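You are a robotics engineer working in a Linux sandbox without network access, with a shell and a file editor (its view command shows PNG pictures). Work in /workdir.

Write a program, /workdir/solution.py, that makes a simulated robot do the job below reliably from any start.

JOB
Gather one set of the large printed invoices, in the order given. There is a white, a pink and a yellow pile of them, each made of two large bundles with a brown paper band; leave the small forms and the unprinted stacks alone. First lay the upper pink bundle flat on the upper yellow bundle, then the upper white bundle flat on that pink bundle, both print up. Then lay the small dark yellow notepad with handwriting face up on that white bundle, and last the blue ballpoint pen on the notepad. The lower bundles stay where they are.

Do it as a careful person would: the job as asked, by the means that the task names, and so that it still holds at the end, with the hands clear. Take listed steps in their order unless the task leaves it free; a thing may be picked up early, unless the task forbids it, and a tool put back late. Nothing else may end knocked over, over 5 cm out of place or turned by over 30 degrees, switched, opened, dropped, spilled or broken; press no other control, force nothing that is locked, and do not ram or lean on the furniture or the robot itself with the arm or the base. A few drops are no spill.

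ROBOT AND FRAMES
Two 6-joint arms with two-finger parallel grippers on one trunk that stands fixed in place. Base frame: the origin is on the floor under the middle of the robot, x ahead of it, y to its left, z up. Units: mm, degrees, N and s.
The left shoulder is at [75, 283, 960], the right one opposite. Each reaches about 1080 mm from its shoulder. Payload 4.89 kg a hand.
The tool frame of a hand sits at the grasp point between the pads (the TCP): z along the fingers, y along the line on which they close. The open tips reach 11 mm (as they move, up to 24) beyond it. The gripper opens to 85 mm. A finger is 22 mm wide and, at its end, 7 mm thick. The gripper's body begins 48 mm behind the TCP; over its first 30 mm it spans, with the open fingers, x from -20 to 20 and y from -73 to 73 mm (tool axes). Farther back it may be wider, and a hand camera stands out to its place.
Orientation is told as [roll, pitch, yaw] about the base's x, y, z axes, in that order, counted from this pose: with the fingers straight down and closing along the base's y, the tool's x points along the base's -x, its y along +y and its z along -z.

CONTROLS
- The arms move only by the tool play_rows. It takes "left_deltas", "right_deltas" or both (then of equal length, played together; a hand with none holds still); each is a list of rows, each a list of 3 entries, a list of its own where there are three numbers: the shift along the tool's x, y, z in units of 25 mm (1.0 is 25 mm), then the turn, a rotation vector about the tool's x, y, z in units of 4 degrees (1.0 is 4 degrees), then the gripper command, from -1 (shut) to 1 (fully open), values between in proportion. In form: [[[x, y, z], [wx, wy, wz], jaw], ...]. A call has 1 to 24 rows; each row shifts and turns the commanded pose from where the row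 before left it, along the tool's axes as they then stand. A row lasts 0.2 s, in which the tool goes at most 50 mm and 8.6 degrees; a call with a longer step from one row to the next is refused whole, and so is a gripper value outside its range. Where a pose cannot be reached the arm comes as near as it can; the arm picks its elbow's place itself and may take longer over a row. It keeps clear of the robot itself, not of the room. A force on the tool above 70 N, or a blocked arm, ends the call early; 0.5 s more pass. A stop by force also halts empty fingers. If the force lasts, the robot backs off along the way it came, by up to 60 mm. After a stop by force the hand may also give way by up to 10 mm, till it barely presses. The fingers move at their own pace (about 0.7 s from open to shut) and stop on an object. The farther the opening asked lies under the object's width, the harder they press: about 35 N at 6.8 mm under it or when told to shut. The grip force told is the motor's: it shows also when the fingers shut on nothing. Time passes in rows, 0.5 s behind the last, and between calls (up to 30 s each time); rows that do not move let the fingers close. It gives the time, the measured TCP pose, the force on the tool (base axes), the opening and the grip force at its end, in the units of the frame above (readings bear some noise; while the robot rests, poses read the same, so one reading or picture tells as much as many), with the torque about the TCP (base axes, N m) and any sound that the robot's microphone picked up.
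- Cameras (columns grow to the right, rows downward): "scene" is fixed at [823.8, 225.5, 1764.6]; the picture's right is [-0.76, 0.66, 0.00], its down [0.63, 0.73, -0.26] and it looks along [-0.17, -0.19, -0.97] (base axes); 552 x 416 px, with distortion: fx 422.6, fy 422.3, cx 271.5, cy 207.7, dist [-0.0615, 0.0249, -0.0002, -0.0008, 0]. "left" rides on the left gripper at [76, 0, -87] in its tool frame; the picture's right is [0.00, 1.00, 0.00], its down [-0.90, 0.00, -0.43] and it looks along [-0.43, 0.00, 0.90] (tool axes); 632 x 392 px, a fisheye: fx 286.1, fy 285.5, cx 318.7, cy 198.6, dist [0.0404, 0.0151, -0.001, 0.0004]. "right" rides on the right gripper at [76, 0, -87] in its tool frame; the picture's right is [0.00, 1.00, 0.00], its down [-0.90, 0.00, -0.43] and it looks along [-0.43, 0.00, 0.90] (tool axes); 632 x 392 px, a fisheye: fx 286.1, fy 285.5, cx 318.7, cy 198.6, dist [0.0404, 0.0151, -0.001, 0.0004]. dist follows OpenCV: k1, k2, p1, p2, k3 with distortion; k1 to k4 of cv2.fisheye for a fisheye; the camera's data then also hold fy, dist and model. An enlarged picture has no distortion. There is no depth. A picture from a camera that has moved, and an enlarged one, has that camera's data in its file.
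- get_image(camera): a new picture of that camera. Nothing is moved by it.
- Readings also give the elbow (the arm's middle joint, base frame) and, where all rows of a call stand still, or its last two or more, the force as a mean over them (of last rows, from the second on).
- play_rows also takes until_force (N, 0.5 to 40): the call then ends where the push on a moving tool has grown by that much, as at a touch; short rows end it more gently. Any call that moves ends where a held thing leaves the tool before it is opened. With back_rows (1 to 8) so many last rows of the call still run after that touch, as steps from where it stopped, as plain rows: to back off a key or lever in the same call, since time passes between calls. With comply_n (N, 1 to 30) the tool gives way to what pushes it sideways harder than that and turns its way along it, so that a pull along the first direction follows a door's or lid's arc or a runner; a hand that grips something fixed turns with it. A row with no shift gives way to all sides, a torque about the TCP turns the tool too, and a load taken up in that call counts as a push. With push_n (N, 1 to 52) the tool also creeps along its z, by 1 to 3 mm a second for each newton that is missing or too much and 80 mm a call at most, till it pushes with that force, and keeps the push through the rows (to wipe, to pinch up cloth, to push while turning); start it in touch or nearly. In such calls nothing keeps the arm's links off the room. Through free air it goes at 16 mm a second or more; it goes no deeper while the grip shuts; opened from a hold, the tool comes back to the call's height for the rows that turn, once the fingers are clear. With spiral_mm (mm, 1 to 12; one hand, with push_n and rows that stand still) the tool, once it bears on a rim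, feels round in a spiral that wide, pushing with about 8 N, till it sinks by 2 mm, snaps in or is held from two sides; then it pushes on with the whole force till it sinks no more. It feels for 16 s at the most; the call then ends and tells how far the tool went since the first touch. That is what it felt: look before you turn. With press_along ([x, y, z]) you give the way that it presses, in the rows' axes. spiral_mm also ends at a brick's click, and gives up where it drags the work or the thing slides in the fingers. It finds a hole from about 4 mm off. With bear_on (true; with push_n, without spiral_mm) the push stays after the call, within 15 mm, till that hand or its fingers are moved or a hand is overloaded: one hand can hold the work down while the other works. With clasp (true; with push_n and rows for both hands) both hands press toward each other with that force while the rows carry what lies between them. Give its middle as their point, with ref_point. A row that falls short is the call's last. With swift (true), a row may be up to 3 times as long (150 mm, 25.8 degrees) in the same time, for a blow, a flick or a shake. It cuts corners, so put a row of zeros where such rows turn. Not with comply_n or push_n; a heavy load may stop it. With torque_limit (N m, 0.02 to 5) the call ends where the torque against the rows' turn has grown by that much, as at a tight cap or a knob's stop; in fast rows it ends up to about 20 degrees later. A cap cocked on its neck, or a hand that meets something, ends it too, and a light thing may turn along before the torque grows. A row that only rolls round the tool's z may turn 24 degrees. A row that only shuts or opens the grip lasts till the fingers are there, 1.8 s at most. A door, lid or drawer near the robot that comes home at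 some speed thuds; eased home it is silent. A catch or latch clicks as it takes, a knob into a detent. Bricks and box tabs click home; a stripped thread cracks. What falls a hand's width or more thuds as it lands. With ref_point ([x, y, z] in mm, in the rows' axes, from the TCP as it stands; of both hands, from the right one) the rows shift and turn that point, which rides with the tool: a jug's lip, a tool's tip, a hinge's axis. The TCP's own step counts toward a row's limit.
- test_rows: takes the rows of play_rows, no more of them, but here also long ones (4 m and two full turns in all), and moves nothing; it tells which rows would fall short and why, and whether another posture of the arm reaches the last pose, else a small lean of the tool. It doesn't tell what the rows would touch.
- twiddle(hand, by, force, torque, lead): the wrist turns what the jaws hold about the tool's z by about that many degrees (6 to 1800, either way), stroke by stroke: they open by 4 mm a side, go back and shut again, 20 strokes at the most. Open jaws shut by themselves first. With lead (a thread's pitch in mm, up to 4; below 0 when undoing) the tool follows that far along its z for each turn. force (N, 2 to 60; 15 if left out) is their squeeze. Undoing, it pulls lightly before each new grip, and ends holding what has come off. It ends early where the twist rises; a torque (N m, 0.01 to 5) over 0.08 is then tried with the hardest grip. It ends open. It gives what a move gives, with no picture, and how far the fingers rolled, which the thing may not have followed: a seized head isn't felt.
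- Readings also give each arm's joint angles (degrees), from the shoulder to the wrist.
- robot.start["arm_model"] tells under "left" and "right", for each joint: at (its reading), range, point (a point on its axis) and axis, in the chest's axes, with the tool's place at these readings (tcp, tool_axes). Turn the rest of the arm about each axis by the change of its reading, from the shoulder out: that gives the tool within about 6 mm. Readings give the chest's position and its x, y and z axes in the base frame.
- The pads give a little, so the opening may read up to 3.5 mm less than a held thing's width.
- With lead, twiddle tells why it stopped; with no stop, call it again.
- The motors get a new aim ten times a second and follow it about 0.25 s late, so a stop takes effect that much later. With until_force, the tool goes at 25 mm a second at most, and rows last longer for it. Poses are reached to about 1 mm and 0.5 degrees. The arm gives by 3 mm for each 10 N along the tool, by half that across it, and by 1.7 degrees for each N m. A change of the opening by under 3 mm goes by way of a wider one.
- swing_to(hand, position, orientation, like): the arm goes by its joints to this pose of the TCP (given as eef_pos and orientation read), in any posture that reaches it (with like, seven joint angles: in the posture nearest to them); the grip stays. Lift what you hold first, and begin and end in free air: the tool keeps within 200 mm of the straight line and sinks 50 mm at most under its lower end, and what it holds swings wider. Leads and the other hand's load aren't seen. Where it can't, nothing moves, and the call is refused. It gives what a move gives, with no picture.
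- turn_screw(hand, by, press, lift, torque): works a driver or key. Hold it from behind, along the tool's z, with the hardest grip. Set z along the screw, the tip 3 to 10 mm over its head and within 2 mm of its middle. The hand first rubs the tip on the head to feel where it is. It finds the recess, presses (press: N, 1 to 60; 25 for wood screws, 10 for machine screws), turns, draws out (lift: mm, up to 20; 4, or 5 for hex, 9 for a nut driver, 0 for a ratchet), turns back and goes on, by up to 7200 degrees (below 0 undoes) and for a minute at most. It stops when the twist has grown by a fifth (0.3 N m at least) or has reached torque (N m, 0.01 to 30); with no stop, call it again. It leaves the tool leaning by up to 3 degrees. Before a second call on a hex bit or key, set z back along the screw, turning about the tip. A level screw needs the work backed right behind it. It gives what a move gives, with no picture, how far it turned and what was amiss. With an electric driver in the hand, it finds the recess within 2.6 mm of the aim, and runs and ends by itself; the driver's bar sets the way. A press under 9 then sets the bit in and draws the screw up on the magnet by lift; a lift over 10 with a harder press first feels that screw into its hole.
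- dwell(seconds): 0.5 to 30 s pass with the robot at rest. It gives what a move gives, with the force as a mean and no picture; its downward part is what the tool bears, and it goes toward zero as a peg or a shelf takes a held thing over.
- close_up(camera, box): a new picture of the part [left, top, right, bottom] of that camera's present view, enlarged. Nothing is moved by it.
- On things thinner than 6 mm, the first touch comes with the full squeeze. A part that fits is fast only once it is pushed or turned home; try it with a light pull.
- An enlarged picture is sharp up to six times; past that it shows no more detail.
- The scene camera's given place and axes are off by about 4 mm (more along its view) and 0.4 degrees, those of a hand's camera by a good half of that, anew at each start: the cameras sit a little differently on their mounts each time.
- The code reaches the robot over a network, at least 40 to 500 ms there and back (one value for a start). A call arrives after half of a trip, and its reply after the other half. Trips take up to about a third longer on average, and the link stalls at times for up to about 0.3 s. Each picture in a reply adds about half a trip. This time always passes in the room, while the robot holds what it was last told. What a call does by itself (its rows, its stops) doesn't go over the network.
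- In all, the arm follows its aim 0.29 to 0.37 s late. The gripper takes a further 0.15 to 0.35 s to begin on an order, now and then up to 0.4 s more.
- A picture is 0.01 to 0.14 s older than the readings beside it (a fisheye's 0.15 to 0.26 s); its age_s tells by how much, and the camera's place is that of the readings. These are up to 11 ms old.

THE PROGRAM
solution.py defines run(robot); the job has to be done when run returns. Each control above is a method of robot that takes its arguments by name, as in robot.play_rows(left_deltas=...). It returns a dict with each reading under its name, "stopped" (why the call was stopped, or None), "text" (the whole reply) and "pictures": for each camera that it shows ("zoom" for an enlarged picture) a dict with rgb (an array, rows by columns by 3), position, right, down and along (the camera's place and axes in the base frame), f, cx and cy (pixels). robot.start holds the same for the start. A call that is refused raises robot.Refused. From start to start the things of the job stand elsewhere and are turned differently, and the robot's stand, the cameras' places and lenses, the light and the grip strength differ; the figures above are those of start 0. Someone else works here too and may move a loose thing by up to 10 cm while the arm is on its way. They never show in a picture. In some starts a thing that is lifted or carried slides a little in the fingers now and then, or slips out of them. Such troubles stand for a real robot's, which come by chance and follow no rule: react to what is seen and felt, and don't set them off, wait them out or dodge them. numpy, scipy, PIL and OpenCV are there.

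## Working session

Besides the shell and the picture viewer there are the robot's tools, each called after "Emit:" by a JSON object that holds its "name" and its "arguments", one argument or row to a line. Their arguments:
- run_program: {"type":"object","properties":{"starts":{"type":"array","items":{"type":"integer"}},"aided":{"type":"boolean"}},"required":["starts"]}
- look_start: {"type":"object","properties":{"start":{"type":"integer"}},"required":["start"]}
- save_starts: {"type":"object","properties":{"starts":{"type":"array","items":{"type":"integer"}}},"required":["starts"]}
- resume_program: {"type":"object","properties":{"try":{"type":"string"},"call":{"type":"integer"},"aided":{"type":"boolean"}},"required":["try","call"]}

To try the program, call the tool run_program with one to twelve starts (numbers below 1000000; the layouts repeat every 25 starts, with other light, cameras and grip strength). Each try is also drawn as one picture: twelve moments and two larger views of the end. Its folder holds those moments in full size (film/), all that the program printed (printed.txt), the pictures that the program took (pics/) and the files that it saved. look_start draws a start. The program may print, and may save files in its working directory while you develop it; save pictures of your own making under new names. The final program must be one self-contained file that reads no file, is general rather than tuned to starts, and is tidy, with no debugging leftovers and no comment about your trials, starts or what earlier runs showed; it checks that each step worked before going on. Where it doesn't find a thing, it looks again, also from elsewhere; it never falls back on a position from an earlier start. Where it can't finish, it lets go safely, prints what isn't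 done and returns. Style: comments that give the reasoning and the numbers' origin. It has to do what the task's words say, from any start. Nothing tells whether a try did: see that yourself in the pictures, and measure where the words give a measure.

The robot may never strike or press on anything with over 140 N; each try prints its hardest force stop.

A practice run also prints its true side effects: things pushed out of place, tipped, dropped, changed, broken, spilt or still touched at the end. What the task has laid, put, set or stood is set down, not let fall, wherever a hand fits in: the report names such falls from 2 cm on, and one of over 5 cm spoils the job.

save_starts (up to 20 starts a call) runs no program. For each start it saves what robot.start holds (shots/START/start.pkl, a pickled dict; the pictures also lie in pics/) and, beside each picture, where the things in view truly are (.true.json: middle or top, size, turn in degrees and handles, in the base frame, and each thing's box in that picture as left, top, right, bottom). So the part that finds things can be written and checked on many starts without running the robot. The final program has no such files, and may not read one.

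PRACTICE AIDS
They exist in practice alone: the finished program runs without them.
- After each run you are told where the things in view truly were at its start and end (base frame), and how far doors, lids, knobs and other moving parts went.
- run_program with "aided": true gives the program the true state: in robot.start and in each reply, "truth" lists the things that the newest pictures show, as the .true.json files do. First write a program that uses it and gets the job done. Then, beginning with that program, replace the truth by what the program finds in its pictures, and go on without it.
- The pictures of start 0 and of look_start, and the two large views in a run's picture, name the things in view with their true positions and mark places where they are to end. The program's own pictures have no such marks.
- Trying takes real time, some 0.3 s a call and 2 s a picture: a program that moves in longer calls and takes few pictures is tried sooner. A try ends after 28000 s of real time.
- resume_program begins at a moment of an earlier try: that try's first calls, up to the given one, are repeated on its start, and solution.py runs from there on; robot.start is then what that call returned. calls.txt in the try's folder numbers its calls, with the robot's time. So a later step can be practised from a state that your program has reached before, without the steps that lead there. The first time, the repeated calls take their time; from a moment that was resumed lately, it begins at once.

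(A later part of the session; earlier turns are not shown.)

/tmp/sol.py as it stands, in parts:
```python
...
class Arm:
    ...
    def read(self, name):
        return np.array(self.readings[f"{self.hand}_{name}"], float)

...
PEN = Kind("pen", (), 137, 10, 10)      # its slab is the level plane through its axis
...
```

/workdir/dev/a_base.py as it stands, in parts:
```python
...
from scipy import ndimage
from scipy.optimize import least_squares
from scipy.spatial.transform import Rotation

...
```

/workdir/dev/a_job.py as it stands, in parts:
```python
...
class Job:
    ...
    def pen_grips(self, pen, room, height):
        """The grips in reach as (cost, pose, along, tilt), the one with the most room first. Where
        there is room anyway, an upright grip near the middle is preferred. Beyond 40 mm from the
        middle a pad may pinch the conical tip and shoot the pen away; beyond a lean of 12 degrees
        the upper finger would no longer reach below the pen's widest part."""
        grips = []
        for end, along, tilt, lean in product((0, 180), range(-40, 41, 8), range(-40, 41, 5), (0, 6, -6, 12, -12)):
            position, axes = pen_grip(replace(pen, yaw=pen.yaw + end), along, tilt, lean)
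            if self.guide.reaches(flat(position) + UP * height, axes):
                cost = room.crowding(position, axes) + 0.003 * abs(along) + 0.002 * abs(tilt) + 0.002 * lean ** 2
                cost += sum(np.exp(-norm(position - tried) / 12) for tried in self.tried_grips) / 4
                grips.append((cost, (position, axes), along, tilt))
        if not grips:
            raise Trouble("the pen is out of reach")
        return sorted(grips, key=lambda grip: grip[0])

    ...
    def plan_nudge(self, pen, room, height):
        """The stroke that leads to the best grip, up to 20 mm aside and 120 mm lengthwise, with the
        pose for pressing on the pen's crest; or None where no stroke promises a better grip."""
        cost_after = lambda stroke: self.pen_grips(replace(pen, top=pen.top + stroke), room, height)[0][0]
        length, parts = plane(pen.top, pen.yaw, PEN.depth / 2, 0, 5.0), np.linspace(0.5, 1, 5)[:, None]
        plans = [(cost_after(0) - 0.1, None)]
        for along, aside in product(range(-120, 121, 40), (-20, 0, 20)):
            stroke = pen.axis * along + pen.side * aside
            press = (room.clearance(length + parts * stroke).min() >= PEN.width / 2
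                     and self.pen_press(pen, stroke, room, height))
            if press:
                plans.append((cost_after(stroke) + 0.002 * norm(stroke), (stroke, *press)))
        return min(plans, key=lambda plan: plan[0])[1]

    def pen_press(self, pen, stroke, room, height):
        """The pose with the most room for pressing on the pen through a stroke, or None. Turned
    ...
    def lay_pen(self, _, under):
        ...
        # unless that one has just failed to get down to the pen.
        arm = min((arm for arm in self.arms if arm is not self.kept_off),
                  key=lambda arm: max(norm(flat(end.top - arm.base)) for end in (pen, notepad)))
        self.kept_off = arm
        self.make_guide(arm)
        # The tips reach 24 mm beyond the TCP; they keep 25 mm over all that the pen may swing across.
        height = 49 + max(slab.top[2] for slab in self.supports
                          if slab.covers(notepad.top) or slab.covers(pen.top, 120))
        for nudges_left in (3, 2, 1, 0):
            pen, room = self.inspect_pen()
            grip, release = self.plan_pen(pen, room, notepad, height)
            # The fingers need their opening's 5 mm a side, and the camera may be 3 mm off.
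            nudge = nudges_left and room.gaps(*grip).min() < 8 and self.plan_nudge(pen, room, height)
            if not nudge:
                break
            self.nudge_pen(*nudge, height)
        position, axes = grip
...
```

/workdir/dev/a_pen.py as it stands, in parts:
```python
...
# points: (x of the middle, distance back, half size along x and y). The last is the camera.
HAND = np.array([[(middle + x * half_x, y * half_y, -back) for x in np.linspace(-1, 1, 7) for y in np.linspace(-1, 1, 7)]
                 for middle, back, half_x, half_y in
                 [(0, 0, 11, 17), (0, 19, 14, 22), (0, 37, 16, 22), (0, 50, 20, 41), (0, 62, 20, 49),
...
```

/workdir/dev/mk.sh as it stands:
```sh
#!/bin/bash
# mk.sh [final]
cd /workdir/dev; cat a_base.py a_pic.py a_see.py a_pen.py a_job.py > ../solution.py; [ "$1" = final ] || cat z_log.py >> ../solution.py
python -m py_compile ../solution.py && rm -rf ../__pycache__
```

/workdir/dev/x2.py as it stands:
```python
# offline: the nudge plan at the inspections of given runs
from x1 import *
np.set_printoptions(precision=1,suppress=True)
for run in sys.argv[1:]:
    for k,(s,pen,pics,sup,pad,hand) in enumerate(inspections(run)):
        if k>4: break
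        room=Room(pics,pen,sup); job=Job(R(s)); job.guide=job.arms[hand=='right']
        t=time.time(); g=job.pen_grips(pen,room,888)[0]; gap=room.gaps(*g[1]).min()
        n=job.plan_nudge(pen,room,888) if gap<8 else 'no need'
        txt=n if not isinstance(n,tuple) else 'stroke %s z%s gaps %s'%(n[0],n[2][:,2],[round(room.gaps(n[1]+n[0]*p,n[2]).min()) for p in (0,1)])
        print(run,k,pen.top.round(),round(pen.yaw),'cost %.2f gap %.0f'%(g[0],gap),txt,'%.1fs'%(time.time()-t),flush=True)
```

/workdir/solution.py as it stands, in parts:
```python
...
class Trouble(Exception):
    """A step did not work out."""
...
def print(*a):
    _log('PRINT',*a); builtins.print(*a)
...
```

```bash
cd /workdir; grep -v '    fit' runs/024_start7/log.txt | grep -v ' spot ' | cut -c1-220
```

```text
487 inspect_pen () -> (S([913.8  16.8 765.8] -80.0), ) 
487 plan_pen (S([913.8  16.8 765.8] -80.0), , S([ 740.  -310.   811.6] -4.5), 888.0) -> (([904.7  39.2 789.3], z[0.13, 0.37, -0.92]), ([ 738.1 -333.6  838.2], z[-0.03, -0.34, -0.94])) 
487 crowding 21.15 gap -11
487 plan_nudge (S([913.8  16.8 765.8] -80.0), , 888.0) -> None 
498 feel ([904.7  39.2 784.3], 3.0) -> True right p[905.2  39.1 815.9] F[-0.6 -0.9 -0.6] M[0.0, 0.01, 0.02] w20.0
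498 PRINT the fingers do not get down to the pen
508 withdraw () -> None 
536 inspect_pen () -> (S([914.4  17.3 765.8] -79.7), ) 
536 plan_pen (S([914.4  17.3 765.8] -79.7), , S([ 740.  -310.   811.6] -4.5), 888.0) -> (([899.7  71.2 788.4], z[0.27, -0.6, -0.75]), ([ 744.4 -254.6  837.3], z[-0.05, -0.64, -0.77])) 
536 crowding 3.04 gap -0
536 plan_nudge (S([914.4  17.3 765.8] -79.7), , 888.0) -> None 
554 feel ([899.7  71.2 783.4], 3.0) -> True left p[899.7  71.2 793.9] F[-0.4  0.6  1.5] M[0.02, 0.03, 0.0] w19.8
554 PRINT the fingers do not get down to the pen
564 withdraw () -> None 
594 inspect_pen () -> (S([913.8  17.1 765.8] -80.0), ) 
594 plan_pen (S([913.8  17.1 765.8] -80.0), , S([ 740.  -310.   811.6] -4.5), 888.0) -> (([904.8  39.5 789.3], z[0.13, 0.37, -0.92]), ([ 738.1 -333.6  838.2], z[-0.03, -0.34, -0.94])) 
594 crowding 21.15 gap -11
594 plan_nudge (S([913.8  17.1 765.8] -80.0), , 888.0) -> None 
604 feel ([904.8  39.5 784.3], 3.0) -> True right p[906.5  38.9 816.2] F[-1.7  0.6  0.9] M[0.01, -0.08, 0.01] w20.0
604 PRINT the fingers do not get down to the pen
614 withdraw () -> None 
643 inspect_pen () -> (S([914.4  17.3 765.8] -79.7), ) 
643 plan_pen (S([914.4  17.3 765.8] -79.7), , S([ 740.  -310.   811.6] -4.5), 888.0) -> (([899.7  71.2 788.4], z[0.27, -0.6, -0.75]), ([ 744.4 -254.6  837.3], z[-0.05, -0.64, -0.77])) 
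643 crowding 3.04 gap -0
643 plan_nudge (S([914.4  17.3 765.8] -79.7), , 888.0) -> None 
661 feel ([899.7  71.2 783.4], 3.0) -> True left p[901.4  69.7 792.7] F[0.1 0.3 0.2] M[-0.02, -0.07, 0.12] w19.3
664 set_jaws (0.0) -> 0.0 left p[901.2  70.1 793.9] F[-0.9  0.2  2.3] M[0.02, 0.01, 0.0] w0.0
664 check_hold (left, pen) !! the pen is not in the hand
664 PRINT the pen is not in the hand
666 set_jaws (30.0) -> 28.8 left p[900.7  70.4 793.5] F[-3.8  0.9  1.8] M[-0.05, -0.07, 0.17] w28.8
676 withdraw () -> None 
706 inspect_pen () -> (S([915.7  17.5 765.8] -81.0), ) 
706 plan_pen (S([915.7  17.5 765.8] -81.0), , S([ 740.  -310.   811.6] -4.5), 888.0) -> (([908.3  32.2 789.3], z[0.14, 0.37, -0.92]), ([ 738.8 -325.6  838.2], z[-0.03, -0.34, -0.94])) 
706 crowding 32.84 gap -15
706 plan_nudge (S([915.7  17.5 765.8] -81.0), , 888.0) -> None 
716 feel ([908.3  32.2 784.3], 3.0) -> True right p[909.4  32.  816.4] F[-0.9  0.4  1.1] M[0.01, -0.04, -0.03] w19.4
716 PRINT the fingers do not get down to the pen
726 withdraw () -> None 
755 inspect_pen () -> (S([916.4  17.9 765.8] -81.0), ) 
755 plan_pen (S([916.4  17.9 765.8] -81.0), , S([ 740.  -310.   811.6] -4.5), 888.0) -> (([903.1  70.4 788.9], z[0.26, -0.54, -0.8]), ([ 744.2 -256.2  837.8], z[-0.05, -0.57, -0.82])) 
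755 crowding 3.84 gap -2
755 plan_nudge (S([916.4  17.9 765.8] -81.0), , 888.0) -> ([  1.  121.7   0. ], [907.7  20.5 798.3], z[0.2, -0.14, -0.97]) 
770 feel ([907.7  20.5 788.3], 2.5) -> True left p[907.8  20.9 793.9] F[0.1 0.  1.3] M[-0.03, 0.0, -0.04] w4.9
776 rub ([908.6 142.2 793.9], z[0.2, -0.14, -0.97], 4.0) -> None left p[909.1 143.5 786.3] F[-0.9  1.3  2.8] M[0.02, 0.03, 0.01] w2.8
797 inspect_pen () -> (S([920.5  58.4 765.8] -86.0), ) 
797 plan_pen (S([920.5  58.4 765.8] -86.0), , S([ 740.  -310.   811.6] -4.5), 888.0) -> (([911.8 113.6 788.4], z[0.2, -0.63, -0.75]), ([ 744.4 -254.6  837.3], z[-0.05, -0.64, -0.77])) 
797 crowding 1.50 gap 2
797 plan_nudge (S([920.5  58.4 765.8] -86.0), , 888.0) -> ([-2.8 39.9  0. ], [915.5  69.1 799.2], z[0.2, -0.4, -0.89]) 
812 feel ([915.5  69.1 789.2], 2.5) -> True left p[915.6  69.5 794.2] F[ 0.3 -0.3  1.1] M[-0.01, 0.0, 0.01] w3.0
815 rub ([912.8 109.  794.2], z[0.2, -0.4, -0.89], 4.0) -> None left p[911.8 107.8 791.3] F[-0.3 -2.4  4.4] M[-0.09, -0.02, 0.02] w4.2
834 inspect_pen () -> (S([920.3  77.1 765.8] -86.0), ) 
834 plan_pen (S([920.3  77.1 765.8] -86.0), , S([ 740.  -310.   811.6] -4.5), 888.0) -> (([916.7 129.1 787.3], z[0.03, -0.5, -0.87]), ([ 744.1 -258.   838.1], z[-0.04, -0.5, -0.87])) 
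834 crowding 0.72 gap 6
834 plan_nudge (S([920.3  77.1 765.8] -86.0), , 888.0) -> ([-2.8 39.9  0. ], [915.5  85.3 799.1], z[0.2, -0.32, -0.93]) 
848 feel ([915.5  85.3 789.1], 2.5) -> True left p[915.   85.2 794.6] F[ 0.4 -0.5  0.8] M[0.01, -0.01, 0.01] w4.0
852 rub ([912.7 125.2 794.6], z[0.2, -0.32, -0.93], 4.0) -> None left p[912.1 124.7 791.4] F[ 0.  -1.7  2.7] M[-0.04, -0.05, 0.01] w5.1
870 inspect_pen () -> (S([920.5  95.4 765.8] -86.0), ) 
870 plan_pen (S([920.5  95.4 765.8] -86.0), , S([ 740.  -310.   811.6] -4.5), 888.0) -> (([917.3 141.6 787.1], z[0.02, -0.26, -0.97]), ([ 738.7 -263.5  839.8], z[0.18, -0.27, -0.94])) 
870 crowding 0.35 gap 9
881 feel ([917.3 141.6 782.1], 3.0) -> True left p[917.4 140.9 786.3] F[-0.5 -0.2  1.5] M[-0.01, 0.0, -0.01] w20.1
884 set_jaws (0.0) -> 9.7 left p[917.4 140.9 786.4] F[-0.5  0.7  1. ] M[0.0, 0.01, -0.01] w9.7
884 check_hold (left, pen) -> None left p[917.4 140.9 786.4] F[-0.5  0.7  1. ] M[0.0, 0.01, -0.01] w9.7
894 check_hold (left, pen) -> None left p[ 738.7 -263.6  849.7] F[ 0.2 -0.5 -0.1] M[0.04, 0.01, -0.02] w9.7
896 feel ([ 738.7 -263.5  831.8], 2.5) -> True left p[ 739.2 -263.7  839. ] F[-0.6  0.4  1.1] M[0.01, 0.01, 0.01] w9.7
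899 set_jaws (30.0) -> 30.3 left p[ 739.2 -263.7  840.6] F[ 1.4 -0.6  3.5] M[0.02, 0.02, 0.0] w30.3
919 withdraw () -> None 
```

```bash
cd /workdir; python - <<'E'
p='dev/a_job.py'; s=open(p).read()
def rep(a,b):
    global s
    assert s.count(a)==1,a
    s=s.replace(a,b)
rep("product(range(-120, 121, 40), (-20, 0, 20))","product(range(-120, 121, 40), range(-20, 21, 10))")
rep(""">= PEN.width / 2
                     and self.pen_press(pen, stroke, room, height))""",""">= 3     # it may graze a wall
                     and self.pen_press(pen, stroke, room, height))""")
rep("for nudges_left in (3, 2, 1, 0):","for nudges_left in (4, 3, 2, 1, 0):")
open(p,'w').write(s)
E
for r in runs/01[2347]_* runs/019* runs/023*; do echo "$r: $(grep -E 'has_moved True' $r/log.txt | cut -c1-20 | tr '\n' ' ') | $(grep -E 'spot \(, pen' $r/log.txt | grep -v None | awk -F'->' '{print $2}' | sed 's/[^0-9. -]//g' | awk '{printf "(%d,%d) ",$1,$2}' | tr ' ' '\n' | uniq | head -5 | tr '\n' ' ') | $(grep -E 'spot \(, notepad' $r/log.txt | grep -v None | awk -F'->' '{print $2}' | sed 's/[^0-9. -]//g' | awk '{printf "(%d,%d) ",$1,$2}' | tr ' ' '\n' | uniq | head -3 | tr '\n' ' ')"; done; cd dev; ./mk.sh final; cp ../solution.py /tmp/sol.py; python x2.py 017_start52 017_start57 017_start59 017_start55 2>&1 | tail -30
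```

```text
runs/012_start10:  | (920,216) (925,214) (923,214) (925,212) (743,-213)  | (969,103) (976,102) (956,103) 
runs/012_start2:  | (889,134) (875,134) (877,134) (879,132) (877,137)  | (882,-1) (868,0) (848,0) 
runs/012_start7:  | (977,139) (975,127) (976,130) (977,134) (973,131)  | (972,-6) (973,-4) (950,-5) 
runs/013_start40:  | (920,210) (920,213) (922,212) (922,215) (732,-213)  | (975,98) (972,102) (953,102) 
runs/013_start41:  | (932,159) (925,163) (921,161) (924,159) (923,165)  | (978,47) (974,49) (956,48) 
runs/013_start42:  | (879,107) (872,113) (871,111) (875,112) (870,114)  | (928,-8) (922,0) (903,0) 
runs/013_start43:  | (872,215) (869,208) (874,210) (867,213) (676,-226)  | (927,101) (920,96) (952,51) 
runs/013_start44:  | (878,162) (870,159) (869,163) (872,161) (871,165)  | (871,494) (916,52) (915,52) 
runs/013_start45:  | (874,203) (873,209) (873,208) (876,213) (868,210)  | (923,95) (921,97) (903,98) 
runs/013_start46:  | (875,163) (871,164) (872,159) (875,161) (870,161)  | (922,53) (904,51) (562,-248) 
runs/013_start47:  | (873,205) (872,210) (875,210) (872,212) (688,-218)  | (923,94) (923,99) (926,82) 
runs/014_start13:  | (874,202) (874,212) (874,214) (872,211) (689,-218)  | (924,91) (922,100) (905,100) 
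runs/014_start18:  | (872,223) (875,211) (873,215) (871,208) (873,242)  | (916,110) (923,99) (905,100) 
runs/014_start20:  | (873,216) (873,212) (874,212) (872,211) (685,-219)  | (930,107) (923,100) (904,101) 
runs/014_start31:  | (818,215) (825,209) (825,210) (825,215) (820,209)  | (875,99) (874,98) (858,97) 
runs/014_start35:  | (921,208) (922,211) (926,211) (920,214) (730,-217)  | (972,99) (972,100) (1004,30) 
runs/014_start9:  | (936,182) (924,185) (926,183) (929,184) (924,186)  | (934,48) (920,51) (936,-4) 
runs/017_start50:  | (874,236) (876,246) (873,244) (876,244) (874,246)  | (924,42) (922,50) (905,47) 
runs/017_start51:  | (941,221) (934,217) (935,219) (933,219) (934,219)  | (930,53) (919,48) (902,46) 
runs/017_start52:  | (873,127) (880,137) (879,137) (878,135) (879,137)  | (872,1) (853,-2) (860,-4) 
runs/017_start54:  | (940,153) (936,145) (934,151) (935,149) (935,153)  | (928,3) (922,-3) (902,-8) 
runs/017_start55: 234 has_moved True  | (943,212) (944,208) (941,214) (941,213) (942,215)  | (929,48) (923,47) (978,46) 
runs/017_start57:  | (983,125) (971,128) (971,130) (978,130) (971,136)  | (982,-8) (970,-3) (950,-7) 
runs/017_start58:  | (923,264) (919,258) (924,255) (925,259) (921,256)  | (975,52) (969,52) (950,50) 
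runs/017_start59: 300 has_moved True  | (927,183) (926,184) (925,182) (926,180) (927,184)  | (927,50) (922,49) (900,46) 
runs/019_start10: 491 has_moved True  | (920,217) (925,214) (923,214) (925,212) (920,230)  | (972,105) (975,103) (959,101) 
runs/019_start12:  |  | 
runs/019_start5:  |  | 
runs/019_start6:  |  | 
runs/023_start2:  | (889,134) (875,134) (878,133) (879,132) (877,137)  | (884,-1) (869,0) (848,-1) 
runs/023_start5: 234 has_moved True  | (946,206) (942,210) (942,211) (943,212) (779,-127)  | (928,47) (925,50) (957,-26) 
runs/023_start6:  | (818,205) (822,209) (821,209) (824,210) (821,211)  | (870,94) (872,98) (854,95) 
runs/023_start7:  | (977,139) (975,128) (976,130) (978,134) (974,131)  | (971,-4) (954,-6) (614,-308) 
017_start52 0 [879. 137. 766.] -179 cost 1.54 gap 4 stroke [-0.3 20.   0. ] z[-0.1 -0.2 -1. ] gaps [7, 14] 4.7s
017_start52 1 [879. 148. 766.] -180 cost 1.60 gap 5 stroke [39.9 20.2 -0. ] z[ 0.1  0.  -1. ] gaps [9, 12] 4.1s
017_start52 2 [879. 162. 766.] -181 cost 0.32 gap 16 no need 0.3s
017_start57 0 [974. 132. 766.] 0 cost 0.97 gap 9 no need 0.3s
017_start57 1 [974. 143. 766.] 0 cost 0.70 gap 7 stroke [ 0. 20.  0.] z[ 0.4 -0.2 -0.9] gaps [17, 11] 4.2s
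017_start57 2 [975. 143. 766.] 0 cost 0.48 gap 14 no need 0.2s
017_start59 0 [926. 182. 766.] -2 cost 1.55 gap 4 stroke [ 0.7 20.   0. ] z[ 0.2 -0.2 -1. ] gaps [6, 17] 2.2s
017_start59 1 [928. 193. 766.] -2 cost 0.57 gap 12 no need 0.2s
017_start59 2 [928. 207. 766.] 0 cost 0.38 gap 13 no need 0.2s
017_start59 3 [916. 208. 766.] -2 cost 0.28 gap 17 no need 0.2s
017_start59 4 [914. 206. 766.] -3 cost 0.30 gap 15 no need 0.2s
017_start55 0 [942. 214. 766.] 177 cost 0.61 gap 11 no need 0.2s
017_start55 1 [943. 232. 766.] 177 cost 0.69 gap 5 None 2.1s
017_start55 2 [945. 250. 766.] 177 cost 0.58 gap 9 no need 0.3s
017_start55 3 [945. 249. 766.] 177 cost 0.62 gap 9 no need 0.2s
017_start55 4 [947. 253. 766.] -182 cost 0.89 gap 5 stroke [ -0.7 -20.    0. ] z[ 0.2  0.2 -1. ] gaps [6, 20] 1.1s
```

```bash
cd /workdir; python - <<'E'
p='dev/a_job.py'; s=open(p).read()
def rep(a,b):
    global s
    assert s.count(a)==1,a
    s=s.replace(a,b)
rep('''        if not grips:
            raise Trouble("the pen is out of reach")
''','')
rep('''        cost_after = lambda stroke: self.pen_grips(replace(pen, top=pen.top + stroke), room, height)[0][0]
        length, parts''','''        def cost_after(stroke):
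            grips = self.pen_grips(replace(pen, top=pen.top + stroke), room, height)
            return grips[0][0] if grips else np.inf

        length, parts''')
open(p,'w').write(s)
E
dev/mk.sh final; awk 'length>120{print FILENAME": "FNR": "length}' solution.py; python -m pyflakes solution.py 2>&1 | head; python - <<'E'
import ast,re
s=open('/workdir/solution.py').read(); t=ast.parse(s)
names=[n.name for n in ast.walk(t) if isinstance(n,(ast.FunctionDef,ast.ClassDef))]+[x.id for n in t.body if isinstance(n,ast.Assign) for tg in n.targets for x in ast.walk(tg) if isinstance(x,ast.Name)]
for n in names:
    if len(re.findall(r'\b'+n+r'\b',s))<2: print('unused',n)
print(len(s.split('\n')), 'least_squares',s.count('least_squares'))
E
sed -n '/# ------------------------------------------------------------ the pen/,/all together/p' solution.py | sed -n '50,100p'
```

```text
solution.py: 572: 121
python3.13: No module named pyflakes
unused run
1150 least_squares 1
        return self.guide.route(grip, (flat(beside) + UP * height, axes), height) + [(position + UP * 10, axes)]

    def plan_pen(self, pen, room, notepad, height):
        """The best grip from which the arm gets to the notepad, and its release."""
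        arm = self.guide
        for _, grip, along, tilt in self.pen_grips(pen, room, height)[:200]:
            release = self.pen_release(along, tilt, notepad, height)
            if release and arm.can_follow(arm.route((arm.aim, arm.aim_axes), grip, height)
                                          + self.pen_route(grip, release, notepad, height)):
                return grip, release
        raise Trouble("the hand cannot reach both the pen and the notepad")

    def plan_nudge(self, pen, room, height):
        """The stroke that leads to the best grip, up to 20 mm aside and 120 mm lengthwise, with the
        pose for pressing on the pen's crest; or None where no stroke promises a better grip."""
        def cost_after(stroke):
            grips = self.pen_grips(replace(pen, top=pen.top + stroke), room, height)
            return grips[0][0] if grips else np.inf

        length, parts = plane(pen.top, pen.yaw, PEN.depth / 2, 0, 5.0), np.linspace(0.5, 1, 5)[:, None]
        plans = [(cost_after(0) - 0.1, None)]
        for along, aside in product(range(-120, 121, 40), range(-20, 21, 10)):
            stroke = pen.axis * along + pen.side * aside
            press = (room.clearance(length + parts * stroke).min() >= 3     # it may graze a wall
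                     and self.pen_press(pen, stroke, room, height))
            if press:
                plans.append((cost_after(stroke) + 0.002 * norm(stroke), (stroke, *press)))
        return min(plans, key=lambda plan: plan[0])[1]

    def pen_press(self, pen, stroke, room, height):
        """The pose with the most room for pressing on the pen through a stroke, or None. Turned
        across the pen, the hand is 40 mm wide, not 130, so it gets in close beside a wall."""
        # Aside, the pen rolls half as far as the finger goes, so it begins ahead of the fingertip's middle.
        crest = pen.top + UP * PEN.thickness - pen.side * (stroke @ pen.side) / 5
        presses = []
        for end, tilt, lean in product((90, -90), (-10, 0, 10), range(-35, 36, 5)):
            position, axes = pen_grip(replace(pen, top=crest, yaw=pen.yaw + end), 0, tilt, lean)
            if all(self.guide.reaches(flat(position + stroke * part) + UP * height, axes) for part in (0, 1)):
                gap = min(room.gaps(position + stroke * part, axes).min() for part in (0, 0.25, 0.5, 0.75, 1))
                if gap > 0:
                    presses.append((0.1 * (abs(lean) + abs(tilt)) - min(gap, 12), (position, axes)))
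        return min(presses, key=lambda press: press[0])[1] if presses else None

    def nudge_pen(self, stroke, position, axes, height):
        """Move the pen under the shut fingertips. It is 10 mm thick: a touch 5 mm early is
        something else, and 8 mm late the fingers have missed it."""
        arm = self.guide
        arm.travel(flat(position) + UP * height, axes, height, opening=4.0, exact=True)
        if arm.feel(position - UP * 10, 2.5, speed=25) and -8 < arm.position[2] - position[2] < 5:
            arm.aim = flat(position) + UP * arm.position[2]
            arm.rub(arm.aim + stroke, axes, 4.0)
```

```bash
cd /workdir; python - <<'E'
def edit(p,a,b):
    s=open(p).read(); assert s.count(a)==1,a; open(p,'w').write(s.replace(a,b))
edit('dev/a_base.py','from scipy.optimize import least_squares\n','')
edit('dev/a_pen.py','''HAND = np.array([[(middle + x * half_x, y * half_y, -back) for x in np.linspace(-1, 1, 7) for y in np.linspace(-1, 1, 7)]
''','''HAND = np.array([[(middle + x * half_x, y * half_y, -back) for x, y in product(np.linspace(-1, 1, 7), repeat=2)]
''')
E
dev/mk.sh final; awk 'length>120{print FILENAME": "FNR": "length}' solution.py; md5sum solution.py; cp solution.py dev/final_v1.py
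```

```text
785cd08b2a7e3fd8c784d62a2b57d82f  solution.py
```

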